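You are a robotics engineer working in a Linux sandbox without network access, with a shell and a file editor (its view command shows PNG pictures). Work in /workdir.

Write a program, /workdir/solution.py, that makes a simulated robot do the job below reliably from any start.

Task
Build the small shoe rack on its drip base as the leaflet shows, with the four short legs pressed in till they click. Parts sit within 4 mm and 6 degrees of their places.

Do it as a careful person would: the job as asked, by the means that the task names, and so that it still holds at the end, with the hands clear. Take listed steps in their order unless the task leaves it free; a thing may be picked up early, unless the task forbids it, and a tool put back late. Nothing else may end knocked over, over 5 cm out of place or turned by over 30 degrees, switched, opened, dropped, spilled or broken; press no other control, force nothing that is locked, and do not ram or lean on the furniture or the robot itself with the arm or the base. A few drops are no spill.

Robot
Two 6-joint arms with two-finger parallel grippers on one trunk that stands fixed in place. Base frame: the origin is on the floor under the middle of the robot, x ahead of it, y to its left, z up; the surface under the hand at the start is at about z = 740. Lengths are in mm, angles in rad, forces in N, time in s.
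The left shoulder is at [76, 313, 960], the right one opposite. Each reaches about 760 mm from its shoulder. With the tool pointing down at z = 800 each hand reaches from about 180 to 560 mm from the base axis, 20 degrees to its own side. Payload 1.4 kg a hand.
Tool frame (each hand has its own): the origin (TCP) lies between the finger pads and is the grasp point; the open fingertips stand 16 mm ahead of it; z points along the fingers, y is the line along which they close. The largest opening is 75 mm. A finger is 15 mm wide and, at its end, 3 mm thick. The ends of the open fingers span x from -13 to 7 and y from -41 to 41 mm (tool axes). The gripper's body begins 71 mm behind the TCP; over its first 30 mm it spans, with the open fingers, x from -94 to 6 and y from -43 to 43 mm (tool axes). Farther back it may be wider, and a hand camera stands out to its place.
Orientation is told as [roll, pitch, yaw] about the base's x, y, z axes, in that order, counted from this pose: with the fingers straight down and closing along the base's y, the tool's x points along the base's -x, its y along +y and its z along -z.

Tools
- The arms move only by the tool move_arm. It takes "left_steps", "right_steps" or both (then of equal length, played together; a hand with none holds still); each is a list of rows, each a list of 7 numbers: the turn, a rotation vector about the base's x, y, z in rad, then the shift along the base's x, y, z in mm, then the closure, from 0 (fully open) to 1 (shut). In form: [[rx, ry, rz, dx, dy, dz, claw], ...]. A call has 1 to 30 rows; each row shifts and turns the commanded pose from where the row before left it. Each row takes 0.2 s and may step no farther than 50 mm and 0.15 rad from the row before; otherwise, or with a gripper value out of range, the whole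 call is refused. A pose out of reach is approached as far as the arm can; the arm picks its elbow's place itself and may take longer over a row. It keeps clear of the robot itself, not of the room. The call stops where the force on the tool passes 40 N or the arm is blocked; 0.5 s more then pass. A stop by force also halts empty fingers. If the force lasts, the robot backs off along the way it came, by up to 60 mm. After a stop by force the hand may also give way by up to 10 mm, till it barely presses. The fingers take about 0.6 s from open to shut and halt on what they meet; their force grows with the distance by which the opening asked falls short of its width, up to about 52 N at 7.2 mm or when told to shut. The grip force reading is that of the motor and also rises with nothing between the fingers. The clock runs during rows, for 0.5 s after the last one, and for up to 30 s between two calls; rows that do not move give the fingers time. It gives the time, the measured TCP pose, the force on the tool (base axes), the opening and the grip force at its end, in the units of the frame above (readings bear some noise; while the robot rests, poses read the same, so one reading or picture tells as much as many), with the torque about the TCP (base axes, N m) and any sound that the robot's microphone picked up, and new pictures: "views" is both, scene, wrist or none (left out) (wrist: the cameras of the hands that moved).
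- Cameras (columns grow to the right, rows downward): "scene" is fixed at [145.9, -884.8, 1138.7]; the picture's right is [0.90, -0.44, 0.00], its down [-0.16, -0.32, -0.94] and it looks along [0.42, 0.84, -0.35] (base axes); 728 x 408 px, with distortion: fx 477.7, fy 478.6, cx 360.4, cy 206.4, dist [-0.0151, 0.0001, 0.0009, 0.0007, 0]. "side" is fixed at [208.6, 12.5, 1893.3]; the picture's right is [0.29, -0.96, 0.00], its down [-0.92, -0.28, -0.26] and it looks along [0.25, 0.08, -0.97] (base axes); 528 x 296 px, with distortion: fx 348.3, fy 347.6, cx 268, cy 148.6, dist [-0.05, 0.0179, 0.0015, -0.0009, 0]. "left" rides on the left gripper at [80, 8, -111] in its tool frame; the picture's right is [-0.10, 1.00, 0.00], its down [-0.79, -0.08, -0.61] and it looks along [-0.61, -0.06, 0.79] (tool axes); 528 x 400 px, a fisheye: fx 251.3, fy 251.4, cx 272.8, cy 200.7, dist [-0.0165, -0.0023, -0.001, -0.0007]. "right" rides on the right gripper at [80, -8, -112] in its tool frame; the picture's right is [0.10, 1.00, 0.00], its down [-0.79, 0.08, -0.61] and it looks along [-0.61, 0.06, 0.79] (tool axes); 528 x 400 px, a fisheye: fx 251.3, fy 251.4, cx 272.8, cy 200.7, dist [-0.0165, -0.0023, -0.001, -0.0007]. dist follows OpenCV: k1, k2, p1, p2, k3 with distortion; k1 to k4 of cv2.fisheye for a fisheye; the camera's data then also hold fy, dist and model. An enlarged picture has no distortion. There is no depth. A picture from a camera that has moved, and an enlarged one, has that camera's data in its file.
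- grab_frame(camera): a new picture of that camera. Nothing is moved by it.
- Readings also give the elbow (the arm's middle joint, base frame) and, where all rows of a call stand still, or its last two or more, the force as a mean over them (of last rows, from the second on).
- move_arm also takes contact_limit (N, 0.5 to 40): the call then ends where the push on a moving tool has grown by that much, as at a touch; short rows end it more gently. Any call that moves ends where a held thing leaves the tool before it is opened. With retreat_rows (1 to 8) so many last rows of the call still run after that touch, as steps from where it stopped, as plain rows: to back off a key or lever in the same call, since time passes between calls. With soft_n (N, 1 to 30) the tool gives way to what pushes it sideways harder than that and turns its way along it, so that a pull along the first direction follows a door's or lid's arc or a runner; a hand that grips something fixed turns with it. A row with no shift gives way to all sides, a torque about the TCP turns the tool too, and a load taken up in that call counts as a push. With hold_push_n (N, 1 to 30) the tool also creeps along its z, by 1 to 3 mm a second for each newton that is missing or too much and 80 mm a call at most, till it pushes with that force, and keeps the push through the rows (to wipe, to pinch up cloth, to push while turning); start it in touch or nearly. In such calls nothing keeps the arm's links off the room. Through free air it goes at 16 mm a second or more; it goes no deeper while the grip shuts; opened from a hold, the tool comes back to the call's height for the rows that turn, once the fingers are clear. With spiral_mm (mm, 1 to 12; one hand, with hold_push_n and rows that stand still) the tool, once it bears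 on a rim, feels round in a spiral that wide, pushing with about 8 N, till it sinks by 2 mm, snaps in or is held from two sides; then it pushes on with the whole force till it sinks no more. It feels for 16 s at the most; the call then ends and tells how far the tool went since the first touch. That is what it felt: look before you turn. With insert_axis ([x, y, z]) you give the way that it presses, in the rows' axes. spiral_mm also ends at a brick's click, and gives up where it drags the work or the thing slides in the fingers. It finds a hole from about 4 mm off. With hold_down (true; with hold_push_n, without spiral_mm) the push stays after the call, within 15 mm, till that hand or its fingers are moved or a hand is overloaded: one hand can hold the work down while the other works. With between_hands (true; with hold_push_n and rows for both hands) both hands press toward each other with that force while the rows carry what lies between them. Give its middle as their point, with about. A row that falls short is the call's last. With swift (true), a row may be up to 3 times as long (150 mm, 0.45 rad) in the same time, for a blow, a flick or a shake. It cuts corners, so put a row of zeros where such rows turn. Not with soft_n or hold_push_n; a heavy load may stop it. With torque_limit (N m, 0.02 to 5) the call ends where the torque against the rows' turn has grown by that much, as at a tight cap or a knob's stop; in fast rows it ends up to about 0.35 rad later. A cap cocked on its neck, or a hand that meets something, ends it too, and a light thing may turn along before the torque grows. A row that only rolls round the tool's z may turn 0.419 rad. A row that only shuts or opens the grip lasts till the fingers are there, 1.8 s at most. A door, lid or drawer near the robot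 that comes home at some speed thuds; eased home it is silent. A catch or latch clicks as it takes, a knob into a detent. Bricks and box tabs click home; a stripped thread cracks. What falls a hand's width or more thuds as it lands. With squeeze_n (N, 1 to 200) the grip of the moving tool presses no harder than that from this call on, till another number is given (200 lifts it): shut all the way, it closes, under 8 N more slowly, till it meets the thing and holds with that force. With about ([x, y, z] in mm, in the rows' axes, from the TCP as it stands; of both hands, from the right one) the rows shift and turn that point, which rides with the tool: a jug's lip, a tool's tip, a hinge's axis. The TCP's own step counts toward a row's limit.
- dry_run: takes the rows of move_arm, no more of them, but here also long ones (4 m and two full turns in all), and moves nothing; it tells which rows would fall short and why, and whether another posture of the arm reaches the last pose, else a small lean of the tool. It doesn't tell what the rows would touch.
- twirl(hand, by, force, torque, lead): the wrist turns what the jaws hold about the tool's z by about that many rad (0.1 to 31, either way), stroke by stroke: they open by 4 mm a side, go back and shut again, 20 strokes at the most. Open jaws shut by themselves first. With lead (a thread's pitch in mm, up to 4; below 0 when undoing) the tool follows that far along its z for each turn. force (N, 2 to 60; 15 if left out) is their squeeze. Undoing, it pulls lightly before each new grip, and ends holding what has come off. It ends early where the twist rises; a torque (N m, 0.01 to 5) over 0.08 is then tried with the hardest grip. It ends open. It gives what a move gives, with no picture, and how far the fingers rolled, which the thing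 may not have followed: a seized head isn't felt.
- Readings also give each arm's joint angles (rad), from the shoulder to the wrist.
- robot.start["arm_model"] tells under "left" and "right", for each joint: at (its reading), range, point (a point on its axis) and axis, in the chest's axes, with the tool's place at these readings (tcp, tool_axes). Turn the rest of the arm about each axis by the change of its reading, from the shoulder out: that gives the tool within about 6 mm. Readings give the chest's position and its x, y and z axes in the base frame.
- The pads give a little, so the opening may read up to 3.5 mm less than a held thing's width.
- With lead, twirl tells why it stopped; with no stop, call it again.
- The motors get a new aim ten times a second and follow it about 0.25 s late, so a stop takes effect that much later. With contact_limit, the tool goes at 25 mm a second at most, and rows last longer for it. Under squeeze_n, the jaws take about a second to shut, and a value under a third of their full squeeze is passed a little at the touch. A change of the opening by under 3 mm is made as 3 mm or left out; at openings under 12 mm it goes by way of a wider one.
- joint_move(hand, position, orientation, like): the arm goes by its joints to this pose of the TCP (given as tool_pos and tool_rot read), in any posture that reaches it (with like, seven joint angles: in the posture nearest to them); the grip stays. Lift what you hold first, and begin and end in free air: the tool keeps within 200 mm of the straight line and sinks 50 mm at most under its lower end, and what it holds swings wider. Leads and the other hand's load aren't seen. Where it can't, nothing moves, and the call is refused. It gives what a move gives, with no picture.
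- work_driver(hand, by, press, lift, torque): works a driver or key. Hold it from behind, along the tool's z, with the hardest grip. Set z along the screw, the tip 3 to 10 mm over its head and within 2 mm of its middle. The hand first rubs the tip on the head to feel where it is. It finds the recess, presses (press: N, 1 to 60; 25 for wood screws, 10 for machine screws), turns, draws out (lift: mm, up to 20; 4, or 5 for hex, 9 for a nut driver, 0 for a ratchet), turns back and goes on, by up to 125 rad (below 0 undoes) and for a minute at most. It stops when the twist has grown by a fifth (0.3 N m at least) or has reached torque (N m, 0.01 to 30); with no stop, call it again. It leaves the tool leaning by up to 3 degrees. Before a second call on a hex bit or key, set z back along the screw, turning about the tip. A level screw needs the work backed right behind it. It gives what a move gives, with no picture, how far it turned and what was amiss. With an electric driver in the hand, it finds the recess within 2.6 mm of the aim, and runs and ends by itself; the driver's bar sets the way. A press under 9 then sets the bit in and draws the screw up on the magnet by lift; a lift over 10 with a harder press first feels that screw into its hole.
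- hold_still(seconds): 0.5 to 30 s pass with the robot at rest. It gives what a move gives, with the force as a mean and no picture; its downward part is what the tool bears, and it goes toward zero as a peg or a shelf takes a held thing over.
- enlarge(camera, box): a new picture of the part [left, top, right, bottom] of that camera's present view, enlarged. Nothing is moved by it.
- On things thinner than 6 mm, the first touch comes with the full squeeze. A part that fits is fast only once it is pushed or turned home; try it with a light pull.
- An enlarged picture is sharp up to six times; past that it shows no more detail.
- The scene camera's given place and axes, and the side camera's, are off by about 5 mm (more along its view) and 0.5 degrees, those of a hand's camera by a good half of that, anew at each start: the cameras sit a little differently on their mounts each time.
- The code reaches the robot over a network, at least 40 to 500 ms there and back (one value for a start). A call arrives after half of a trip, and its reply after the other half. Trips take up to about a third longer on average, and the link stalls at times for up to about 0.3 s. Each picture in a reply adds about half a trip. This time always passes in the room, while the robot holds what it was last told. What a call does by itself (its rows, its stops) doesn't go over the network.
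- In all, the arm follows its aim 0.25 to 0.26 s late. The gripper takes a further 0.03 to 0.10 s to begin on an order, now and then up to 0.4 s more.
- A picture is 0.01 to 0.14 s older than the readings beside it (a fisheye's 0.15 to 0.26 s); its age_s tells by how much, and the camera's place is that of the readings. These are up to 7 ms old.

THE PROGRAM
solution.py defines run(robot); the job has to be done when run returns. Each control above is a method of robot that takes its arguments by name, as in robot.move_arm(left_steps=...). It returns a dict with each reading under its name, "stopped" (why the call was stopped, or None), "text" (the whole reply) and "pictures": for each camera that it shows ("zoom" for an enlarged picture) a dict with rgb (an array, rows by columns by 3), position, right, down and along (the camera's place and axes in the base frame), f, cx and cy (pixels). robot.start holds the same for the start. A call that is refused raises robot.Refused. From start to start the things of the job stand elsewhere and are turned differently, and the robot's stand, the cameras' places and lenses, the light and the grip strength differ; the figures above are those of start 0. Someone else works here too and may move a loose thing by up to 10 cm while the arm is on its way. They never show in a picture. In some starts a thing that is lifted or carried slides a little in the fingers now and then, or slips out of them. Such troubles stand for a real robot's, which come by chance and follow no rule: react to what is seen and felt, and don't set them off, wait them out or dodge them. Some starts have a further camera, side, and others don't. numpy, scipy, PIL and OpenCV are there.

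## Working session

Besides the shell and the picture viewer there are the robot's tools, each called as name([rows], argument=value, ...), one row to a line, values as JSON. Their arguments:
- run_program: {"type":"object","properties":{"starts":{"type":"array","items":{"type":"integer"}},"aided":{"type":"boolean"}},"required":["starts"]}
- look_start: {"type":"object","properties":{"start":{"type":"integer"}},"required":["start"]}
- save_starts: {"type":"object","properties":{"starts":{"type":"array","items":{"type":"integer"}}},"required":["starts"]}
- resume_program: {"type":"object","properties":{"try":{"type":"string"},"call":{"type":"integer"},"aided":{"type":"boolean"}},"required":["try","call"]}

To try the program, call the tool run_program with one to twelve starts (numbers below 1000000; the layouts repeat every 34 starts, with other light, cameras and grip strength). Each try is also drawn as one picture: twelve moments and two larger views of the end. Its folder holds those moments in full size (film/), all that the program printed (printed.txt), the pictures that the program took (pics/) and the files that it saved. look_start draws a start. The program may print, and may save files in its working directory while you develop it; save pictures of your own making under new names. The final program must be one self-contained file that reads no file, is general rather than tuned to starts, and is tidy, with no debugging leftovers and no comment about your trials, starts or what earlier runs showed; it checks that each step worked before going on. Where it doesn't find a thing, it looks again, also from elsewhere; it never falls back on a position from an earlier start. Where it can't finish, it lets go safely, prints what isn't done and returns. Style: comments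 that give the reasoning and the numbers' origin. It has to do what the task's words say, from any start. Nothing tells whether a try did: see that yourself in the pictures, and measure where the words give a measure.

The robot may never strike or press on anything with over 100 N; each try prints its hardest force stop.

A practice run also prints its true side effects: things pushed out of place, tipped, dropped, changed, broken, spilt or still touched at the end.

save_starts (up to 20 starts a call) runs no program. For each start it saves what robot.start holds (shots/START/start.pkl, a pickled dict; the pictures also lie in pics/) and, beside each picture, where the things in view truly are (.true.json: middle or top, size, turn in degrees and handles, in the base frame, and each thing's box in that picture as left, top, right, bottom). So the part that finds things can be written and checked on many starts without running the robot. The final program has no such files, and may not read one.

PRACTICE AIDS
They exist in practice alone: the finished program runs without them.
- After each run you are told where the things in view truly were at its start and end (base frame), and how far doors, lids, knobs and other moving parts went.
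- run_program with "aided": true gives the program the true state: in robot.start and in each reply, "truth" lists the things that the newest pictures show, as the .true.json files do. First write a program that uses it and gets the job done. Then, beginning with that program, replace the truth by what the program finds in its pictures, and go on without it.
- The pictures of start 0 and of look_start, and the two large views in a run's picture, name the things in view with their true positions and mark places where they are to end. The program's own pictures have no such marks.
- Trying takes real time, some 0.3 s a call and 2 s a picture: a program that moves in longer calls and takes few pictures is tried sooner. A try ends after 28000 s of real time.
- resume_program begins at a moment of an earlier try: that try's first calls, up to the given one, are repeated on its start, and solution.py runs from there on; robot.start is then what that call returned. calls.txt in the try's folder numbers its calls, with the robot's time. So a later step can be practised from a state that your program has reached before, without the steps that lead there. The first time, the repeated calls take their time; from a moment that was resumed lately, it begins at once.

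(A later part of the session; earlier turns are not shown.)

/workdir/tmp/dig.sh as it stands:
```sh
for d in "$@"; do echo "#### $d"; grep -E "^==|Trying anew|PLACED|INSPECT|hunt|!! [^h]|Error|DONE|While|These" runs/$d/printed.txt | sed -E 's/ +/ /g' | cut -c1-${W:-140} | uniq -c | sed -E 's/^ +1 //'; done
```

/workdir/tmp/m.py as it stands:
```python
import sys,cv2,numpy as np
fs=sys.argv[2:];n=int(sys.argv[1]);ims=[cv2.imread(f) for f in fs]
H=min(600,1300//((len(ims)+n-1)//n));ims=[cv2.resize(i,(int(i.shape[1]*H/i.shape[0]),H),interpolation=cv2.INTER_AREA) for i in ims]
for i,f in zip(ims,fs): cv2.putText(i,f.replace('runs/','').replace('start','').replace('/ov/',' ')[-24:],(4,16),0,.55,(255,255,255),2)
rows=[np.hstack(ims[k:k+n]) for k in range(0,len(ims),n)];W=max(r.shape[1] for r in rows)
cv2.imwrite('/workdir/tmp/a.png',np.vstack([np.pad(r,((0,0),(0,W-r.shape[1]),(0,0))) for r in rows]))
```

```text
start 67: the program ran to its end; ended at 1773 s after 716 calls; force stops 0; side effects: none; picture: runs/051_start67/film.png
truly, at the start (base frame, mm): drip base middle [485.0, 34.0, 754.0], turned -85.0 degrees; long post middle [523.0, 414.0, 811.0], turned -106.0 degrees; long post middle [510.0, 369.0, 811.0], turned -106.0 degrees; long post middle [497.0, 324.0, 811.0], turned -106.0 degrees; long post middle [484.0, 279.0, 811.0], turned -106.0 degrees; side bar middle [280.0, 144.0, 762.0], turned 13.0 degrees; side bar middle [295.0, -115.0, 762.0], turned 171.0 degrees; shelf rod middle [506.0, -254.0, 763.0], turned 0.0 degrees; shelf rod middle [506.0, -292.0, 763.0], turned 0.0 degrees; shelf rod middle [506.0, -330.0, 763.0], turned 0.0 degrees; side bar middle [338.0, 96.0, 762.0], turned 179.0 degrees; side bar middle [348.0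, -105.0, 762.0], turned 0.0 degrees; shelf rod middle [506.0, -368.0, 763.0], turned 0.0 degrees; shelf rod middle [505.0, -406.0, 763.0], turned 0.0 degrees; shelf rod middle [505.0, -444.0, 763.0], turned 0.0 degrees; hoop handle middle [384.0, 382.0, 784.0], turned -16.0 degrees
truly, at the end (base frame, mm): drip base middle [486.0, 33.0, 754.0], turned -85.0 degrees; long post middle [541.0, 194.0, 877.0], turned -130.0 degrees; long post middle [430.0, -127.0, 877.0], turned -160.0 degrees; long post middle [569.0, -115.0, 877.0], turned -145.0 degrees; long post middle [402.0, 181.0, 877.0], turned -131.0 degrees; side bar middle [500.0, -121.0, 944.0], turned 95.0 degrees; side bar middle [472.0, 188.0, 810.0], turned -85.0 degrees; shelf rod middle [486.0, 32.0, 817.0], turned 95.0 degrees; shelf rod middle [525.0, 37.0, 817.0], turned 95.0 degrees; shelf rod middle [486.0, 32.0, 951.0], turned 95.0 degrees; side bar middle [500.0, -121.0, 810.0], turned 95.0 degrees; side bar middle [472.0, 187.0, 944.0], turned -85.0 degrees; shelf rod middle [446.0, 29.0, 951.0], turned 95.0 degrees; shelf rod middle [446.0, 30.0, 817.0], turned 95.0 degrees; shelf rod middle [525.0, 38.0, 951.0], turned 95.0 degrees; hoop handle middle [500.0, -121.0, 984.0], turned 95.0 degrees
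                                                                                                                                                                                                                                                                                                                                                                                                                                                                                                                                                                                                                                                                                                                                                                                                                                                                                                                                                                                                                                                                                                                                                                                                                                                                                                                                                                                                                                                                                                                                                                                                                                                                                                                                                                                                                                                                                                                                                                                                                                                                                                                                                                                                                                                                                                                                                                                                                                                                                                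                                                                                               DONE

start 68: the program ran to its end; ended at 1857 s after 698 calls; force stops 0; side effects: none; picture: runs/051_start68/film.png
truly, at the start (base frame, mm): drip base middle [527.0, 20.0, 754.0], turned -86.0 degrees; long post middle [629.0, 392.0, 811.0], turned -96.0 degrees; long post middle [624.0, 346.0, 811.0], turned -96.0 degrees; long post middle [620.0, 299.0, 811.0], turned -96.0 degrees; long post middle [615.0, 253.0, 811.0], turned -96.0 degrees; side bar middle [331.0, 347.0, 762.0], turned 16.0 degrees; side bar middle [288.0, -42.0, 762.0], turned -165.0 degrees; shelf rod middle [493.0, -248.0, 763.0], turned -12.0 degrees; shelf rod middle [485.0, -285.0, 763.0], turned -12.0 degrees; shelf rod middle [477.0, -322.0, 763.0], turned -12.0 degrees; side bar middle [366.0, 104.0, 762.0], turned -168.0 degrees; side bar middle [371.0, -113.0, 762.0], turned 16.0 degrees; shelf rod middle [470.0, -359.0, 763.0], turned -12.0 degrees; shelf rod middle [462.0, -397.0, 763.0], turned -12.0 degrees; shelf rod middle [454.0, -434.0, 763.0], turned -12.0 degrees; hoop handle middle [498.0, 335.0, 784.0], turned -6.0 degrees
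truly, at the end (base frame, mm): drip base middle [528.0, 20.0, 754.0], turned -86.0 degrees; long post middle [447.0, 170.0, 877.0], turned -116.0 degrees; long post middle [468.0, -140.0, 877.0], turned -147.0 degrees; long post middle [587.0, 179.0, 877.0], turned -101.0 degrees; long post middle [608.0, -130.0, 877.0], turned -145.0 degrees; side bar middle [517.0, 174.0, 944.0], turned -86.0 degrees; side bar middle [517.0, 174.0, 810.0], turned -86.0 degrees; shelf rod middle [567.0, 23.0, 951.0], turned 94.0 degrees; shelf rod middle [488.0, 18.0, 817.0], turned 94.0 degrees; shelf rod middle [487.0, 18.0, 951.0], turned 94.0 degrees; side bar middle [538.0, -135.0, 810.0], turned 94.0 degrees; side bar middle [538.0, -135.0, 944.0], turned 94.0 degrees; shelf rod middle [528.0, 19.0, 951.0], turned 94.0 degrees; shelf rod middle [568.0, 23.0, 817.0], turned 94.0 degrees; shelf rod middle [528.0, 19.0, 817.0], turned 94.0 degrees; hoop handle middle [538.0, -135.0, 984.0], turned 94.0 degrees
                                                                                                                                                                                                                                                                                                                                                                                                                                                                                                                                                                                                                                                                                                                                                                                                                                                                                                                                                                                                                                                                                                                                                                                                                                                                                                                                                                                                                                      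                                                                                                                                                                                                                                                                                                                                                                                                                                                                                                                                                                                                                                                                                                                                                                                                                                                                                                                                                                                                                                                                                                                                                         DONE
```

```bash
cd /workdir; ls runs/051_start62; W=200 bash tmp/dig.sh 051_start62 | tail -52
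```

```text
calls.txt
ck
film
film.png
ov
pics
printed.txt
solution.py
#### 051_start62
== leg cost 0.7 left [ 0. 0. 44.] z[ 0.64 0. -0.77] 
== leg cost 1.0 left [ 0. 0. 44.] z[ 0.77 0. -0.64] 
== leg cost 0.7 left [ 0. 0. 44.] z[ 0.5 0. -0.87] 
== leg cost 0.7 left [ 0. 0. 44.] z[ 0.64 0. -0.77] 
== bar cost 1.0 left [ 0. 0. 27.] z[ 0. 0.5 -0.87] 
 * PLACED bar 0.78 [-0. 0.3 0.6] [0.1 0.3 1.1]
== bar cost 3.4 right [ 0. 0. 27.] z[ 0. -0.5 -0.87] 
 * PLACED bar 0.64 [0.2 0.2 0.3] [ 0.3 0.2 -0.3]
== rod cost 0.8 right [-0. -1. 3.] z[ 0. 0.5 -0.87] 
 * PLACED rod 0.70 [0.1 1.2 0.2] [ 0.9 1.2 -0.1]
== rod cost 0.8 right [-0. -1. 3.] z[ 0. 0.5 -0.87] 
 * PLACED rod 0.65 [ 0.1 -0.4 -0.7] [ 0.3 -0.4 -0.3]
== rod cost 0.8 right [-0. -1. 3.] z[ 0. 0.5 -0.87] 
 * PLACED rod 0.74 [-0.3 -1.4 0.8] [-0.9 -1.5 0.3]
== post cost 0.7 left [ 0. 0. 94.] z[ 0.64 0. -0.77] 
 * PLACED post 0.85 [ 0.2 -0.1 -0.4]
== post cost 1.0 left [ 0. 0. 110.] z[ 0.87 0. -0.5 ] 
 * PLACED post 0.87 [-0.2 -0.1 0. ]
== post cost 0.6 left [ 0. 0. 94.] z[ 0.64 0. -0.77] 
 * PLACED post 0.86 [-0.2 0.8 0. ]
== post cost 0.7 left [ 0. 0. 94.] z[ 0.64 0. -0.77] 
 * PLACED post 0.78 [ 0.1 -0.2 0.1]
== bar cost 0.8 left [ 0. 0. 27.] z[ 0. 0.5 -0.87] 
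 * PLACED bar 0.79 [-0.3 0.5 -0.7] [0.2 0.5 0.1]
== bar cost 1.0 right [ 0. 0. 27.] z[ 0. -0.64 -0.77] 
 * PLACED bar 0.72 [-0.8 -0.3 -1. ] [-0. -0.3 -1.2]
== rod cost 1.1 right [ -0. -22. 3.] z[ 0. 0.5 -0.87] 
 * PLACED rod 0.83 [ 0.2 1.2 -1.2] [-0.2 1.2 0.3]
== rod cost 2.4 right [-0. -1. 3.] z[ 0. 0.5 -0.87] 
 * PLACED rod 0.88 [-0.6 0.1 -0.4] [-0.6 0.1 -0.2]
== rod cost 2.5 right [-0. -1. 3.] z[ 0. 0.5 -0.87] 
 * PLACED rod 0.88 [-0. 0. -0.7] [ 0.2 0. -0.2]
== handle cost 3.2 left [ 0. 0. 67.] z[ 0.13 0.87 -0.48] 
 * PLACED handle 0.74 [0. 0.9 0.4] [0. 0.9 0. ]
== handle cost 1.1 left [ 0. 0. 67.] z[ 0. 0.64 -0.77] 
 * PLACED handle 0.82 [-0.7 -0.2 -1.4] [-0.5 -0.2 -0.9]
INSPECT l0.26/1 l0.50/3 l0.43/1 l0.34/1 b0.70/114 b0.64/111 r0.76/50 r0.67/88 r0.60/116 p0.71/20 p0.83/23 p0.48/16 p0.73/11 b0.74/156 b0.66/126 r0.57/81 r0.48/97 r0.46/90 h0.79/75 h0.82/88
 DONE
```

```bash
cd /workdir && for s in 55 56 57 58 60 61 63 64 66 67 68; do echo "## $s"; grep -E "Trying anew|!! [^h]|Error|While|These" runs/051_start$s/printed.txt | cut -c1-200; done
```

```text
## 55
## 56
   [105] !! stopped in row 4 (right hand): the arm was blocked; the commanded pose is now the measured one
   [124] !! stopped in row 4 (right hand): the arm was blocked; the commanded pose is now the measured one
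Trying anew: the leg doesn't go in.
   [161] !! stopped in row 3 (right hand): the force on the tool passed its limit at 46 N (the readings are from after the stop); the commanded pose is now the measured one
Trying anew: the leg doesn't go in.
## 57
## 58
Trying anew: the rod doesn't sit in its place.
## 60
Trying anew: the bar stands elsewhere than it seemed.
## 61
## 63
Trying anew: the bar stands elsewhere than it seemed.
## 64
## 66
## 67
Trying anew: the bar stands elsewhere than it seemed.
Trying anew: the bar is the other way round.
## 68
```

```bash
cd /workdir && L=runs/051_start62/printed.txt; n=$(grep -n "^== rod" $L | sed -n 3p | cut -d: -f1); sed -n "$n,+75p" $L | grep -v "find " | cut -c1-230; ls runs/051_start62/pics | head; sed -n 1,86p dev/hooks.py | cut -c1-220
```

```text
== rod cost 0.8 right [-0. -1.  3.] z[ 0.    0.5  -0.87] 
    [258] open r 24 -> 23.9 [0.0 0.0 0.0 0.0 0.0 0.0]
    [259] open r 24 -> 23.9 [0.0 0.0 0.0 0.0 0.0 0.0]
    [259] go r [602.5 -341.5 796.5] err [1.3 1.5 5.1 -0.5 -0.4 -0.1] q [-0.12  0.96  1.17  0.62  0.2   0.42] t 616.4
  [260] look31 x1 r[0.0 -0.1 0.4 -0.1 0.0 0.1] rest:-1.00[0.3 -0.1 0.0 0.0 0.0 0.2] rod:0.84[0.3 0.1 0.0 0.0 0.0 0.2] base:0.81[0.1 0.0 0.0 0.0 0.0 -0.0] 0.7s
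    [261] line r [595.7 -344.9 793.3] err [2.6 0.7 1.6 -0.0 -0.3 0.1] F [2. 0. 0.] 
    [262] shake r [595.7 -344.9 793.3] err [-1.3 -0.3 -2.1 0.0 0.3 -0.1] F [ 2. -0.  0.] ()
    [263] line r [602.4 -341.8 778.4] err [-1.1 0.2 1.9 0.1 0.0 -0.1] F [-3. -1.  0.] 
    [264] line r [610.4 -338.4 765.6] err [-0.6 -0.0 0.9 0.1 0.2 -0.0] F [-3. -0.  2.] 
    [265] open r 0 -> 9.0 [1.1 -0.3 0.4 -0.1 -0.2 -0.2]
    [266] line r [610.8 -338.7 792.9] err [-3.1 -0.1 -7.8 -0.3 0.9 -0.2] F [ 0.  1. -2.] 
    [268] go r [515.7 85.1 853.8] err [1.7 -1.4 2.8 -0.1 0.3 0.7] q [ 0.78  0.8   1.5   0.04 -0.13  1.03] t 635.9
    [269] shake r [515.7 85.1 853.8] err [-1.0 0.7 -2.5 0.1 0.5 0.5] F [-2. -1.  0.] ()
    [269] open l 0 -> 0.0 [0.0 0.0 0.0 0.0 0.0 0.0]
    [270] open l 0 -> 0.0 [0.0 0.0 0.0 0.0 0.0 0.0]
    [270] go l [497.0 231.6 942.6] err [2.2 0.5 1.1 -0.1 -0.5 0.2] q [-0.01  0.38  1.58  0.7  -0.55 -0.41] t 642.4
  [273] look32 x3 r[0.6 -0.2 -0.0 0.0 -0.1 0.0] l[-0.3 -0.8 0.1 0.2 -0.2 0.1] bar:0.60[-0.4 0.9 -0.1 0.1 -0.1 -0.1] bar:0.67[0.3 0.8 -0.3 -0.0 -0.2 0.1] base:0.70[-0.2 0.2 0.0 0.0 0.0 -0.1] held 0.72[2.2 0.0 2.6 -0.2 2.0 -0.3] 2.6
    * rod [ 0.3 -4.1 39.3] [-2.4 -4.5 23.7] -> [ 0.2 -4.1 42.2] [ 1.9 -5.1 17.7]
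    [274] line r [514.2 85.1 849.3] err [-0.6 0.2 -2.3 -0.4 0.4 0.2] F [ 2.  3. -1.] 
    [275] shake r [514.2 85.1 849.3] err [-0.4 -1.6 -0.5 0.0 0.1 -0.1] F [-0. -0. -0.] ()
    [276] shake r [514.2 85.1 849.3] err [-0.2 -0.6 -0.6 0.0 -0.1 -0.1] F [ 0.  1. -1.] ()
  [278] look33 x2 r[0.1 -0.1 -0.1 -0.0 0.1 -0.0] l[-0.1 -0.3 -0.1 -0.1 0.1 -0.1] bar:-1.00[0.3 -0.5 0.1 -0.1 0.1 0.1] bar:0.70[-0.2 -0.3 0.1 -0.1 0.0 -0.0] base:0.74[0.1 0.1 0.0 0.0 0.0 0.0] held 0.88[3.0 0.0 2.5 -0.2 2.6 -0.4] 1.
    * rod [-0.4 -5.4 35.5] [ 0.1 -5.9 19.3] -> [-1.6 -6.5 36.6] [ 1.7 -7.1 17.7]
    [279] line r [514.1 86.0 849.5] err [-0.2 1.0 0.1 0.0 -0.0 0.2] F [ 0.  0. -1.] 
    [280] shake r [514.1 86.0 849.5] err [1.4 0.3 1.0 0.3 -0.1 -0.1] F [ 0.  1. -1.] ()
    [281] shake r [514.1 86.0 849.5] err [-0.5 0.2 0.1 0.1 0.0 -0.1] F [-1. -0.  0.] ()
    [282] shake r [514.1 86.0 849.5] err [-0.3 0.3 -0.3 -0.0 0.0 0.1] F [-1. -0. -1.] ()
    [283] line r [514.1 86.0 833.0] err [-0.3 -0.3 4.6 0.3 -0.3 0.1] F [-1. -0.  1.] 
    [284] line r [514.1 93.5 833.0] err [-0.1 -1.7 2.8 0.0 -0.4 0.0] F [-1. -2.  0.] 
    [285] line r [514.1 92.8 825.5] err [0.5 -0.7 7.0 -0.2 -0.7 -0.1] F [-1.  1.  2.] 
    [286] shake r [514.1 90.8 829.5] err [-2.8 -0.3 -4.2 0.3 0.5 0.2] F [ 1.  1. -0.] ((0, 0, -3),)
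  [288] look34 x2 r[-0.2 0.2 0.2 0.1 -0.1 0.1] l[0.2 -0.7 -0.4 -0.1 0.0 -0.2] bar:-1.00[0.1 0.0 -0.0 0.0 -0.0 -0.0] bar:0.70[-0.1 0.0 -0.0 0.0 0.0 -0.0] base:0.77[0.1 0.0 0.0 0.0 0.0 -0.0] held 0.88[1.3 0.1 2.3 -0.3 2.3 -0.5] 1.7s
    * in [-2.3  1.3  3.4] [-5.4  1.2  6.1]
    [289] relax r [0.3 0.0 0.4 0.1 0.1 -0.0] bias [3.3 1.4 6.9 0.9 -0.4 -0.0] F [-1. -1.  0.]
    [290] open r 24 -> 23.9 [0.1 0.0 -0.1 -0.1 -0.0 -0.0]
    [291] line r [497.3 77.7 840.1] err [3.2 1.5 4.8 0.3 -0.3 -0.1] F [ 1.  3. -1.] 
  [293] look35 x2 r[-0.1 -0.1 -0.9 -0.1 0.0 0.0] l[0.3 -0.1 -0.2 -0.0 0.0 -0.0] bar:-1.00[0.1 -0.0 0.0 -0.0 0.0 0.0] bar:0.71[-0.1 0.1 -0.0 -0.0 -0.1 -0.0] rod:0.74[-0.5 -1.3 0.5 -0.1 -0.0 0.1] base:0.80[0.1 -0.0 0.0 0.0 0.0 0.0] 
    * PLACED rod 0.74 [-0.3 -1.4  0.8] [-0.9 -1.5  0.3]
CHECKPOINT call 293 t 680.3 pics 69 cpu 83
== post cost 0.7 left [ 0.  0. 94.] z[ 0.64  0.   -0.77] 
    [295] open l 26 -> 26.0 [-0.1 -0.7 -0.4 0.1 -0.1 0.1]
    [296] open l 26 -> 26.0 [0.0 0.0 0.0 0.0 0.0 0.0]
    [296] go l [593.1 357.0 849.5] err [-1.7 -0.8 -0.7 -0.3 0.5 0.1] q [ 0.12  0.65  1.6   0.17 -0.1  -0.06] t 693.3
  [297] look36 x1 l[0.8 0.6 0.8 -0.0 0.1 0.0] holder:0.80[-0.4 1.0 0.0 0.0 0.0 -0.2] post:0.75[-0.6 0.7 0.0 -0.1 0.1 -0.2] base:0.64[-0.3 0.0 0.0 0.0 0.0 -0.0] 0.7s
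    [298] line l [592.7 358.1 849.5] err [-0.3 -1.0 -0.0 0.1 0.2 -0.1] F [ 1. -0.  0.] 
    [299] line l [607.8 357.6 844.8] err [0.2 0.9 1.1 0.0 -0.2 -0.1] F [-3.  0.  0.] 
    [300] line l [623.3 358.1 840.0] err [1.3 1.2 0.3 -0.0 -0.2 0.0] F [-3. -0.  0.] 
    [301] shake l [623.3 358.1 840.0] err [-2.1 -1.2 -5.1 -0.1 0.8 0.1] F [ 0.  1. -1.] ()
    [302] shake l [623.3 358.1 840.0] err [-0.5 1.0 -1.3 0.2 -0.2 0.1] F [ 0. -0. -0.] ()
    [303] open l 0 -> 10.5 [0.0 0.2 0.1 -0.0 -0.0 -0.0]
    [304] line l [622.8 359.3 872.8] err [-0.5 0.1 -3.0 -0.0 0.5 -0.0] F [ 0. -1. -1.] 
    [305] go l [628.8 245.5 938.8] err [0.4 0.3 4.5 -0.1 -0.2 -0.2] q [-0.12  0.69  1.14  0.57  0.04  0.11] t 711.5
    [306] shake l [628.8 245.5 938.8] err [0.4 -0.4 -0.1 0.2 0.0 -0.1] F [-0. -1. -0.] ()
    [307] open r 0 -> 0.0 [0.2 -0.6 2.4 -0.0 -0.3 -0.2]
    [308] open r 0 -> 0.0 [0.0 0.0 0.0 0.0 0.0 0.0]
    [308] go r [564.0 117.4 963.0] err [1.0 -0.2 1.8 -0.1 -0.1 -0.3] q [ 0.7   0.89  0.92  0.4  -0.01  0.33] t 722.0
  [311] look37 x3 l[-0.4 -0.1 0.8 0.2 -0.0 0.0] r[0.1 -0.1 -0.7 -0.1 -0.1 -0.2] bar:0.70[-1.4 -0.6 0.6 0.2 2.0 -0.1] base:0.60[0.4 0.1 0.0 0.0 0.0 0.1] held 0.91[-2.2 0.1 -1.3 -0.1 -0.2 0.1] 2.3s
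    * post [ 0.1  0.3 33.9] -> [ 0.1  1.6 36. ]
    [312] line l [627.8 245.9 931.6] err [0.2 -0.9 0.4 -0.2 -0.2 0.1] F [ 0. -0.  1.] 
    [313] shake l [627.8 245.9 931.6] err [0.6 0.8 -2.2 0.1 0.2 0.1] F [ 2. -0. -0.] ()
    [314] shake l [627.8 245.9 931.6] err [-1.5 -1.1 1.6 -0.0 0.1 -0.1] F [ 2. -0.  1.] ()
    [315] shake l [627.8 245.9 931.6] err [1.4 1.1 1.0 -0.1 -0.3 -0.1] F [-1. -0. -1.] ()
    [316] line l [627.8 245.9 914.6] err [-0.1 -0.2 1.3 0.0 -0.3 0.0] F [0. 1. 2.] 
    [317] line l [627.8 245.9 901.6] err [-0.1 -0.4 3.0 -0.1 0.0 0.1] F [1. 0. 1.] 
000_left.json
000_left.png
000_right.json
000_right.png
000_scene.json
000_scene.png
000_side.json
000_side.png
004_left.json
004_left.png
import os
os.environ['OMP_NUM_THREADS']=os.environ['OPENBLAS_NUM_THREADS']='1'
from wrap import *
import re
cv2.setNumThreads(1)
S=dict(n=0,calls=0,t=0,pics=0)
class Spy:
    def __init__(s,r): s.r=r;s.start=r.start;s.Refused=r.Refused
    def __getattr__(s,k):
        def f(**kw):
            S['calls']+=1
            try: r=getattr(s.r,k)(**kw)
            except s.Refused as x: print(f"   [{S['calls']}] !! REFUSED {k} {x}");raise
            S['pics']+=len(r.get('pictures') or {})
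            if 'time' in r: S['t']=r['time']
            odd=[l for l in r['text'].split('\n') if not re.match(r'(time|left|right|chest|stops so|truth|picture|\s*$)',l)]
            if odd and k in('move_arm','joint_move'): print(f"   [{S['calls']}] !!",' | '.join(odd)[:400])
            return r
        return f
def hook(cls,name):
    def deco(g):
        f=getattr(cls,name);setattr(cls,name,lambda self,*a,**k:g(f,self,*a,**k))
    return deco
V=[]
@hook(Table,'picture')
def _(f,self,arm,points=None):
    v=f(self,arm,points);V.append(v);return v
def fmt(v): return '['+' '.join(f'{x:.1f}' for x in v)+']'
def record(self,**more):
    S['n']+=1;os.makedirs('ov',exist_ok=True);idx={b:i for i,b in enumerate(self.things)}
    pickle.dump(dict(arms=[dict(side=a.side,hand=a.pose,eye=a.eye.rel,width=a.width,q=a.q,held=idx.get(a.held),grip=a.grip.rel,sigma=a.hand.sigma,looks=list(a.calibration.looks)) for a in self.arms],
        things=[(b.kind,b.pose,idx.get(b.parent),b.sigma) for b in self.things],pics=[(int(v.eye is self.arms[1].eye),{**v.lens,'rgb':cv2.imencode('.png',v.lens['rgb'])[1]}) for v in V],**more),open(f"ov/{S['n']:03d}.pkl
    for i,v in enumerate(V): cv2.imwrite(f"ov/{S['n']:03d}_{i}.jpg",overlay(v,self.things,1.5 if v.model else 1.1),[cv2.IMWRITE_JPEG_QUALITY,90])
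    V.clear()
@hook(Table,'look')
def _(f,self,arms,focus=(),*a,**k):
    P=[x.pose.copy() for x in arms];before={b:b.pose.copy() for b in list(focus)+[self.base]};t0=time.process_time()
    r=f(self,arms,focus,*a,**k);n=len(V);record(self,before=P)
    print(f"  [{S['calls']}] look{S['n']} x{n}",*[x.side[0]+fmt(way(T,x.pose)*D6) for x,T in zip(arms,P)],' '.join(f"{b.kind}:{r.get(b,-1):.2f}{fmt(untwist(inv(T)@b.pose)*D6)}" for b,T in before.items()),
          *[f"held {r.get(x.held,-1):.2f}{fmt(untwist(x.grip.rel)*D6)}" for x in self.arms if x.held],f'{time.process_time()-t0:.1f}s',flush=True)
    return r
@hook(Table,'go_look')
def _(f,self,*a,**k):
    arm=f(self,*a,**k);S['P']=arm.pose.copy();return arm
@hook(Table,'fit')
def _(f,self,arms,*a,**k):
    r=f(self,arms,*a,**k);P=S.pop('P',None)
    if P is not None:
        record(self,before=[P]);print(f"  [{S['calls']}] scout{S['n']}",arms[0].side[0],fmt(way(P,arms[0].pose)*D6),'known',[b.kind for b in self.roots()],f'cpu {time.process_time():.0f}',flush=True)
    return r
@hook(Table,'confirm')
def _(f,self,family,T,*a):
    print('  lead',family[0].kind,T[:2,3].round(),f'{yaw_of(T)/DEG:.0f}');return f(self,family,T,*a)
Table.note_find=lambda self,b,score,hit,total,worst:print(f"      find {b.kind} {score if isinstance(score,str) else round(float(score),2)} {b.pose[:2,3].round()} {yaw_of(b.pose)/DEG:.0f} hit {hit:.0f}/{total:.0f} worst 
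def compare(job):
    T=[b for b in truth_things(start_number()) if b.parent is None]
    for b in job.things:
        if b.parent is None and b.kind in('base','bar','holder','rest','leaflet'):
            t=min((t for t in T if t.kind==b.kind),key=lambda t:norm(t.pose[:3,3]-b.pose[:3,3]));print('   vs truth',b.kind,fmt((b.pose-t.pose)[:2,3]),f'{wrap(yaw_of(b.pose)-yaw_of(t.pose),np.pi if b.kind in("base","rest
@hook(Arm,'line')
def _(f,self,T,*a,**k):
    f(self,T,*a,**k);r=self.reply
    print(f"    [{S['calls']}] line {self.side[0]}",fmt(T[:3,3]),'err',fmt(way(T,self.pose)*D6),'F',np.round(r[self.side+'_ft_force'],0),k.get('force',''))
@hook(Arm,'shake')
def _(f,self,T,*a,**k):
    f(self,T,*a,**k);r=self.reply
    print(f"    [{S['calls']}] shake {self.side[0]}",fmt(T[:3,3]),'err',fmt(way(T,self.pose)*D6),'F',np.round(r[self.side+'_ft_force'],0),a)
@hook(Arm,'relax')
def _(f,self):
    P=self.pose.copy();b=self.bias;f(self);print(f"    [{S['calls']}] relax {self.side[0]}",fmt(way(P,self.pose)*D6),'bias',fmt(b*D6),'F',np.round(self.reply[self.side+'_ft_force'],0))
@hook(Arm,'set_opening')
def _(f,self,o):
    P=self.pose.copy();f(self,o);print(f"    [{S['calls']}] open {self.side[0]} {o:.0f} -> {self.width}",fmt(way(P,self.pose)*D6))
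@hook(Table,'go')
def _(f,self,arm,T,*a,**k):
    f(self,arm,T,*a,**k);print(f"    [{S['calls']}] go {arm.side[0]}",fmt(T[:3,3]),'err',fmt(way(T,arm.pose)*D6),'q',arm.q,'t',S['t'])
def start_number(): return int(os.getcwd().split('start')[-1])
def checkpoint(job):
    os.makedirs('ck',exist_ok=True)
    r=job.robot;keep=[(a,a.reply,a.view) for a in job.arms];job.__dict__.pop('views',None);lo=job.lookouts
    job.robot=job.lookouts=None
    for a in job.arms: a.robot=None;a.reply={k:x for k,x in a.reply.items() if k!='pictures'};a.view=View(a.view.lens,a.eye)
    pickle.dump((job,S),open(f"ck/{S['calls']:04d}_{S['t']:.1f}.pkl",'wb'))
    job.robot=r;job.lookouts=lo
    for a,rep,v in keep: a.robot=r;a.reply=rep;a.view=v
    print(f"CHECKPOINT call {S['calls']} t {S['t']} pics {S['pics']} cpu {time.process_time():.0f}",flush=True)
```

```bash
cd /workdir && ls runs/051_start62/ov | grep -E "^03[2-5]"; python3 tmp/m.py 2 runs/051_start62/ov/034_0.jpg runs/051_start62/ov/034_1.jpg runs/051_start62/ov/035_0.jpg runs/051_start62/ov/035_1.jpg
```

```text
032.pkl
032_0.jpg
032_1.jpg
032_2.jpg
033.pkl
033_0.jpg
033_1.jpg
034.pkl
034_0.jpg
034_1.jpg
035.pkl
035_0.jpg
035_1.jpg
```

View /workdir/tmp/a.png

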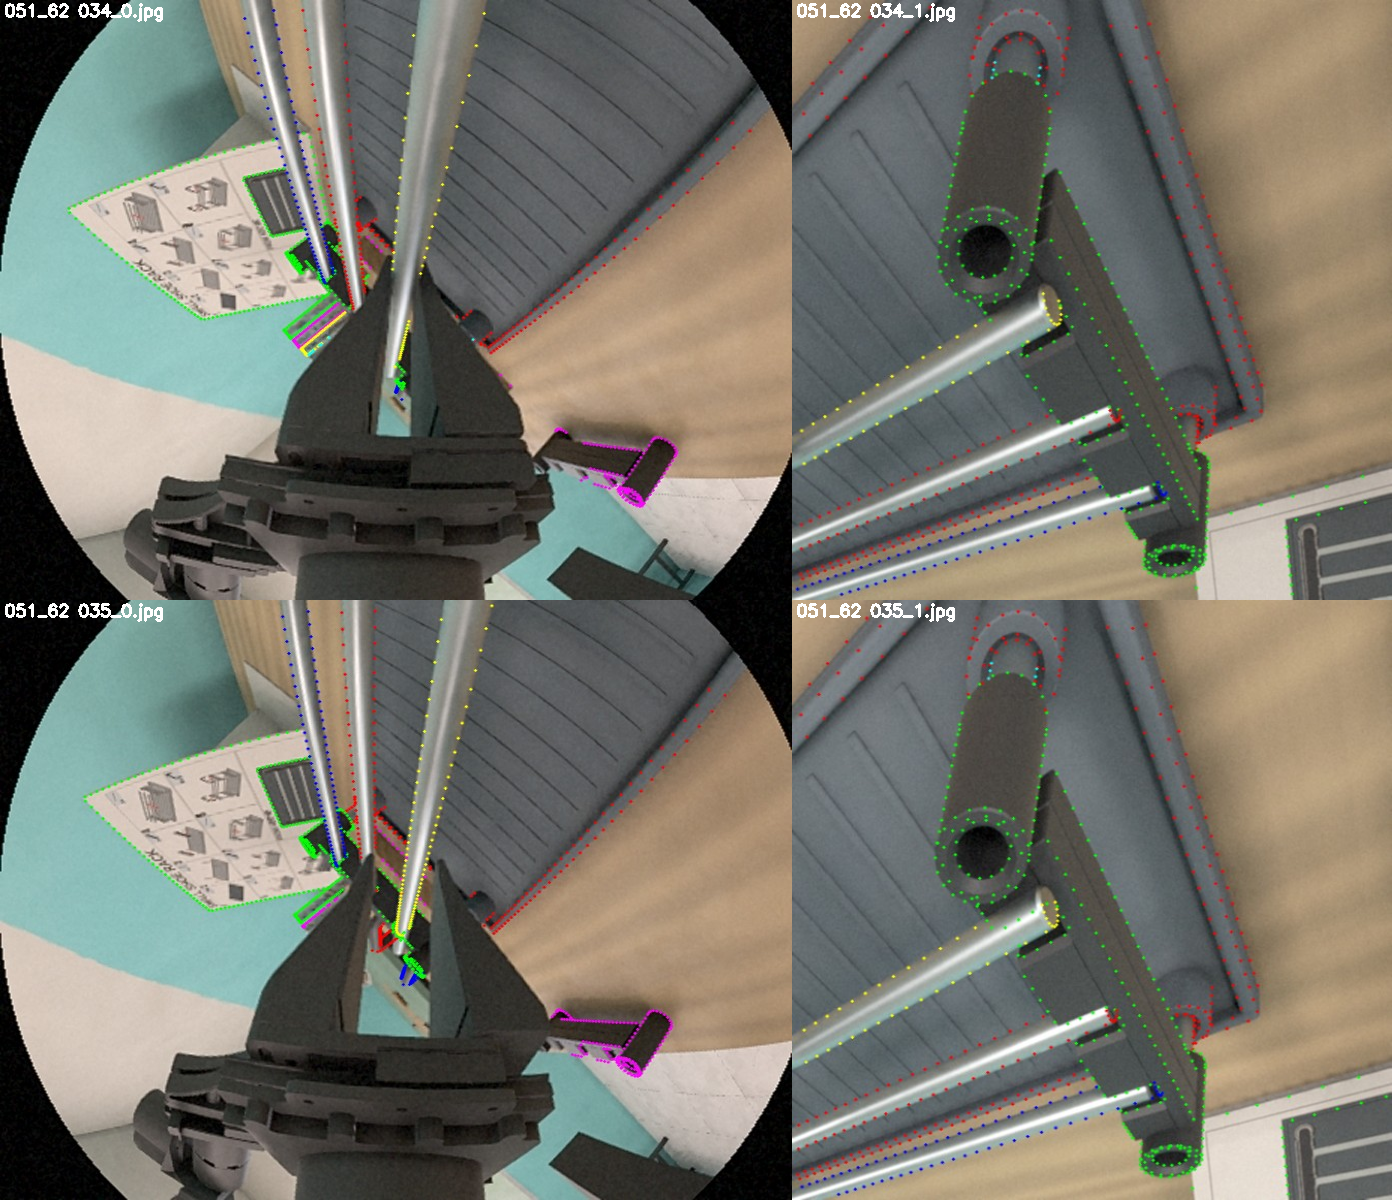

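```bash
cd /workdir && grep -n "def " src/f_scene.py && sed -n '/    def picture/,/    def survey/p' src/f_scene.py | head -230
```

```text
14:def kit():
16:    def make(kind, parent=None, rel=None, sigma=None):
28:def lookouts(side):
42:    def __init__(self, robot):
49:    def other(self, arm):
52:    def free_arms(self):
55:    def obstacles(self, *but):
58:    def roots(self):
62:    def family(self, body):
66:    def route(self, arm, T, opening=None, beside=None):
73:    def go(self, arm, T, opening=None):
89:    def park(self, arm):
95:    def screens(self, arm, *own):
101:    def known(self):
109:    def picture(self, arm, points=None):
122:    def look(self, arms, focus=(), close=None):
157:    def close_ups(self, arms, sets):
169:    def widen(self, views, shown, body, factor):
181:    def fit_one(self, views, body):
192:    def orient(self, arm):
206:    def fit(self, arms, fresh, views, loose):
227:    def lookout(self, arm, points, worth, field=0.92):
243:    def sightings(self, view, family, region):
265:    def find(self, view, family, region):
275:    def note_find(self, *a):
278:    def face_bar(self, bar, views):
293:    def note_face(self, *a):
296:    def recentre(self):
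308:    def anchor(self, arm):
329:    def go_look(self, arms, points, weights, past, field=0.92):
337:        def worth(eyes):
347:    def confirm(self, family, T, past):
366:    def seek(self, wanted, middle, width):
399:    def keeping_off(self, *boxes):
408:    def survey(self):
418:    def overview(self, points, weights, past, enlarged=False):
429:    def doubts(self, part):
434:    def fit_fallen(self, part, views, starts, handicap):
447:    def hunt(self, part, seats):
455:        def handicap():
485:    def note_hunt(self, *a):
488:    def forget(self, body):
492:    def find_lost(self, slots):
510:def likelihood(middle, width):
515:def outlined(bodies):
519:def around(T, distance=125):
524:def covers(body, T):
530:def alike(A, B):
536:def off_axis(arm, points):
541:def in_sight(c, field):
547:def overlook(eyes, spots):
    def picture(self, arm, points=None):
        """A new picture of this arm's camera; with points, an enlarged one of the room around them."""
        if points is None:
            picture = self.robot.grab_frame(camera=arm.side)["pictures"][arm.side]
        else:  # the 528 px span 170 mm or more: on a finer scale the shapes' own errors would show
            c = apply(inv(arm.eye.pose), points)
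            pixels = arm.view.pixels(c)
            half = max(np.ptp(pixels, axis=0).max() / 2 + 12, np.clip(arm.view.focal[0] * 85 / norm(c).mean(), 44, 70))
            middle = np.clip((pixels.min(0) + pixels.max(0)) / 2, half, arm.view.size - half)
            box = np.r_[middle - half, middle + half].astype(int).tolist()
            picture = self.robot.enlarge(camera=arm.side, box=box)["pictures"]["zoom"]
        return View(picture, arm.eye, self.screens(arm, arm.hand), self.known)

    def look(self, arms, focus=(), close=None):
        """Fits the hands, what they hold and the things in `focus` to new pictures. `close` gives sets of
        points of which enlarged pictures are taken as well. Returns, for each thing of which enough shows,
        the share of its edges that lie where they should."""
        fresh, views = [arm for arm in arms if not arm.has_looked or close is None], []
        before = {root: root.corners() for root in self.roots()}
        for arm in fresh:
            arm.view = self.picture(arm)
            views.append(arm.view)
            self.orient(arm)
        views += self.close_ups(arms, close()) if close else []
        for arm in arms:
            own = [view for view in views if view.eye is arm.eye]
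            if any(view is not arm.view for view in own):
                locate(own, outlined(self.obstacles()), [arm.hand], tries=0)
        loose = list(focus) + [arm.grip for arm in arms if arm.held]
        for body in loose:
            self.fit_one(views, body)
        for arm in arms:
            if arm.held and len(arms) > 1:  # the other camera sees what this one can't tell
                locate(views, outlined(self.things), [arm.hand], tries=2)
                self.fit_one(views, arm.grip)
                hit, total = tally([view for view in views if view.eye is not arm.eye], [arm.held])
                if hit < (FITS + 0.05) * total:
                    self.widen(views, outlined(self.things), arm.hand, 2.5)
                locate(views, outlined(self.things), [arm.hand, arm.grip], tries=0, catch=9)
        shares = self.fit(arms, fresh, views, loose)
        for bar in [*focus, *(arm.held for arm in arms if arm.held)]:
            if bar.kind == "bar" and len(bar.facing) > 1 and self.face_bar(bar, views):
                raise Reversed("the bar is the other way round")
        for root, corners in before.items():
            if norm(root.corners() - corners).max() > 22:
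                raise Trouble(f"the {root.kind} stands elsewhere than it seemed")
        return shares

    def close_ups(self, arms, sets):
        """Enlarged pictures of sets of points, best by a camera whose hand holds nothing; one does for all
        sets if they lie within 120 px."""
        views = []
        for arm in sorted(arms, key=lambda arm: arm.held is not None):
            able = [arm.view.sees(points, self.things).all() and off_axis(arm, points) < 0.8 for points in sets]
            mine, sets = ([points for points, can in zip(sets, able) if can == want] for want in (True, False))
            if mine and np.ptp(arm.view.pixels(apply(inv(arm.eye.pose), np.concatenate(mine))), axis=0).max() < 120:
                mine = [np.concatenate(mine)]
            views += [self.picture(arm, points) for points in mine]
        return views

    def widen(self, views, shown, body, factor):
        """Seeks a body that fits badly farther around its home, and keeps the result if it is clearly better."""
        near, sigma, (hit, total) = body.rel, body.sigma, tally(views, shown)
        body.rel, body.sigma = body.home, sigma * factor
        locate(views, shown, [body], tries=4, blur=6)
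        locate(views, shown, [body], tries=2)
        better, of = tally(views, shown)
        self.note_find(body, 'wide', hit, total, better / (of + 1e-9))
        if better - GONE * of > hit - GONE * total + max(6, 0.03 * total):
            body.home = near = body.rel
        body.rel, body.sigma = near, sigma

    def fit_one(self, views, body):
        """Fits one thing by itself. A held one that doesn't fit nearby may have slid in the fingers."""
        shown = outlined(self.family(body))
        locate(views, shown, [body], tries=2)
        hit, total = tally(views, shown)
        if body.kind == "grip" and hit < (FITS - 0.05) * total:
            self.widen(views, shown, body, np.array([4, 1, 4, 1, 4, 1]))
        if body.kind == "grip" and shown[0].kind == "rod":  # only its ends tell where it lies along its length
            along = np.r_[shown[0].rel[:3, 1] / body.sigma[:3], 0, 0, 0]
            take_best(samples(views, shown), [body], [d * along for d in np.arange(-15, 16, 1.5)], 4, (2.0, 1.2))

    def orient(self, arm):
        """Fits the hand to its picture. A thing that isn't where it was is sought in the same picture."""
        world = outlined(self.obstacles())
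        locate([arm.view], world, [arm.hand], blur=6 if arm.hand.sigma[3:].max() > 2 * DEG else 3)
        hit, total = tally([arm.view], world)
        if hit < FITS * total:
            self.widen([arm.view], world, arm.hand, 2.5)
        score = agreement(samples([arm.view], world))
        for root in self.roots():
            hit, total = sum((score.get(b, 0) for b in self.family(root)), np.zeros(2))
            if total > 25 and hit < GONE * total and self.find(arm.view, self.family(root), around(root.pose)):
                arm.hand.rel = arm.hand.home
                locate([arm.view], world, [arm.hand, root])

    def fit(self, arms, fresh, views, loose):
        """The last fit of a look, of everything at once. The arms with a fresh picture learn from it."""
        things = outlined(self.things)
        free = [arm.hand for arm in arms] + list(dict.fromkeys(loose + self.roots()))
        covariance = np.linalg.inv(locate(views, things, free, tries=0, rounds=2))
        own = {body: covariance[6 * k:6 * k + 6, 6 * k:6 * k + 6] for k, body in enumerate(free)}
        for arm in arms:
            hit, total = tally([arm.view], outlined(self.obstacles()))
            self.note_find(arm.hand, 'fit', hit, total, 0)
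            if arm in fresh and hit > GONE * total:
                arm.calibration.add(arm.q, arm.pose, own[arm.hand] * np.outer(arm.hand.sigma, arm.hand.sigma))
            arm.has_looked = True
        score = agreement(samples(views, things))
        for body in self.roots():
            hit, total = sum((score.get(b, 0) for b in self.family(body)), np.zeros(2))
            shrink = np.clip(np.sqrt(np.diag(own[body])), 0.5, 1) if hit > FITS * total > 50 else 1
            body.put(None, body.rel, np.maximum(body.sigma * shrink, STANDING))
        for arm in self.arms:
            arm.grip.home = arm.grip.rel
        return {body: hit / total for body, (hit, total) in score.items() if total > 6}

    def lookout(self, arm, points, worth, field=0.92):
        """The tool pose, well clear of all else, from which the points are best seen within `field` rad of
        the camera's axis, with its worth. worth(places) gives that of each point from each camera place."""
        q, other = self.lookouts[arm], self.other(arm)
        eyes = arm.calibration.true(q) @ arm.eye.rel
        value = worth(eyes[:, :3, 3]) * np.exp(-0.04 * norm(q - arm.q))[:, None]
        for part in np.array_split(np.arange(len(q)), 8):
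            value[part] *= in_sight((points - eyes[part, None, :3, 3]) @ eyes[part, :3, :3], field)
        best = np.argsort(-value.sum(1))[:min(1200, value.any(1).sum())]
        balls = arm.balls(q[best], 0) + [0, 0, 0, 30]
        best = best[clearance(balls, self.obstacles(), other.balls(other.q[None])[0]) > 10][:80]
        screens = self.screens(arm)()
        total, k = max(((value[k] @ ~hidden(eyes[k, :3, 3], points, screens), k) for k in best), default=(0, 0))
        return total, arm.calibration.true(q[k])

    # -- finding ---------------------------------------------------------------------------------
    def sightings(self, view, family, region):
        """Where a thing, with what stands in it, fits a view, the best place first. Gives for each the worth,
        whether the edges of all its parts fit, and the pose."""
        root, results = family[0], []
        before, self.things = (self.things, root.rel, root.sigma), list(dict.fromkeys(self.things + family))
        root.rel = on_table(0, 0, 0)
        for score, T in scan(view, family, region, 6):
            if root.kind in ("base", "rest") and T[:3, 0] @ before[1][:3, 0] < 0:  # both ends look alike
                T = T @ pose(rot_z(np.pi))
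            root.put(None, T @ on_table(0, 0, 0), NEW)
            locate([view], outlined(family), [root], rounds=1)
            found = agreement(samples([view], outlined(family))).values()
            hit, total = sum(found, np.zeros(2))
            self.note_find(root, score, hit, total, min((h / t for h, t in found if t > 10), default=0))
            if hit > (GONE + 0.05) * total > 12:
                fits = hit > FITS * total and all(h > GONE * t for h, t in found if t > 10)
                fits &= root.kind != "leaflet" or score > 0.8  # its print is full of edges
                results.append((hit / (total + 15) + 0.4 * score, fits, root.rel))
        self.things = before[0]
        root.put(None, *before[1:])
        return sorted(results, key=lambda r: -r[0])

    def find(self, view, family, region):
        """Takes a thing into the known ones where it fits a view well, if it does anywhere in the region."""
        for _, fits, T in self.sightings(view, family, region):
            if fits:
                self.things = list(dict.fromkeys(self.things + family))
                family[0].put(None, T, NEW)
                family[0].facing = [0, 0]  # only a fall turns a bar upside down
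                return True
        return False

    def note_find(self, *a):
        pass

    def face_bar(self, bar, views):
        """Finds which way round a bar is, by fitting it in each way that it may be. Earlier looks count too, but
        no more than one good look does. Tells whether it was otherwise than it seemed."""
        start, home, sigma, worth = bar.rel, bar.home, bar.sigma, np.array(bar.facing, float)
        for k in range(len(worth)):
            bar.put(bar.parent, start @ FLIPS[k], FALLEN if bar.parent else NEW / 2)
            locate(views, [bar], [bar], tries=2)
            hit, total = tally(views, [bar])
            worth[k] += max(hit - GONE * total, 0)
        self.note_face(bar, worth)
        best = worth.argmax()
        bar.rel, bar.home, bar.sigma = start @ FLIPS[best], home @ FLIPS[best], sigma
        bar.facing = np.maximum(worth[np.arange(len(worth)) ^ best] - worth[best], -25)  # two flips give a third
        return best > 0

    def note_face(self, *a):
        pass

    def recentre(self):
        """The first picture sets the things' axes no better than that hand's readings. This moves all things
        together, over the table, to where the looks of both arms agree best with their readings."""
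        both = [(arm.calibration, arm.calibration.sway()) for arm in self.arms]
        change = -np.linalg.solve(sum(A.T @ c.inverse @ A for c, A in both), sum(A.T @ c.weights for c, A in both))
        for body in self.obstacles():
            if body.parent is None:
                body.put(None, pose(rot_z(change[2]), [*change[:2], 0]) @ body.rel, body.sigma)
        for arm in self.arms:
            arm.calibration.follow_room(change)
            arm.reckon()

    def anchor(self, arm):
        """An arm's first look may be 6 degrees off. It is fitted to the base, which can't be mistaken."""
        base, view = Body("base", SHAPES["base"], None, on_table(0, 0, 0)), View(arm.view.lens, arm.eye, lambda: [arm.hand])
        for score, T in scan(view, [base], WHOLE_TABLE, 1):
            base.put(None, T @ base.rel, 8 * NEW)
            view.screens = lambda: [arm.hand, base]
            refine(samples([view], [base]), [base, arm.hand], 18, (9, 7, 5, 4, 3, 2))
            locate([view], [base], [base, arm.hand], tries=0, rounds=3)
            hit, total = tally([view], [base])
            self.note_find(base, score, hit, total, 0)
            if hit > FITS * total > 70:
                if self.base is None:
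                    self.base = base
                    self.things.append(base)
                    base.put(None, base.rel, STANDING)
                twin = max(base.pose @ TWINS["base"], key=lambda T: T[:3, 0] @ self.base.pose[:3, 0])
                arm.hand.rel = self.base.pose @ inv(twin) @ arm.pose
                return True
        arm.reckon()
        return False

    def go_look(self, arms, points, weights, past, field=0.92):
        """Takes a picture of the points, and if possible of the base, from a place unlike the past ones."""
        if self.base:
            corners = apply(self.base.pose, np.mgrid[-180:181:180, -95:96:95, 20:21].reshape(3, -1).T)
            points = np.r_[points, corners]
            weights = np.r_[weights / weights.sum(), np.full(9, 0.03 if arms[0].calibration.looks else 1)]
            field = np.r_[np.full(len(points) - 9, field), np.full(9, 0.92)]

        def worth(eyes):
            return weights * overlook(eyes, points) * np.clip(cdist(eyes, past).min(1, keepdims=True) / 80, 0.1, 1)
```

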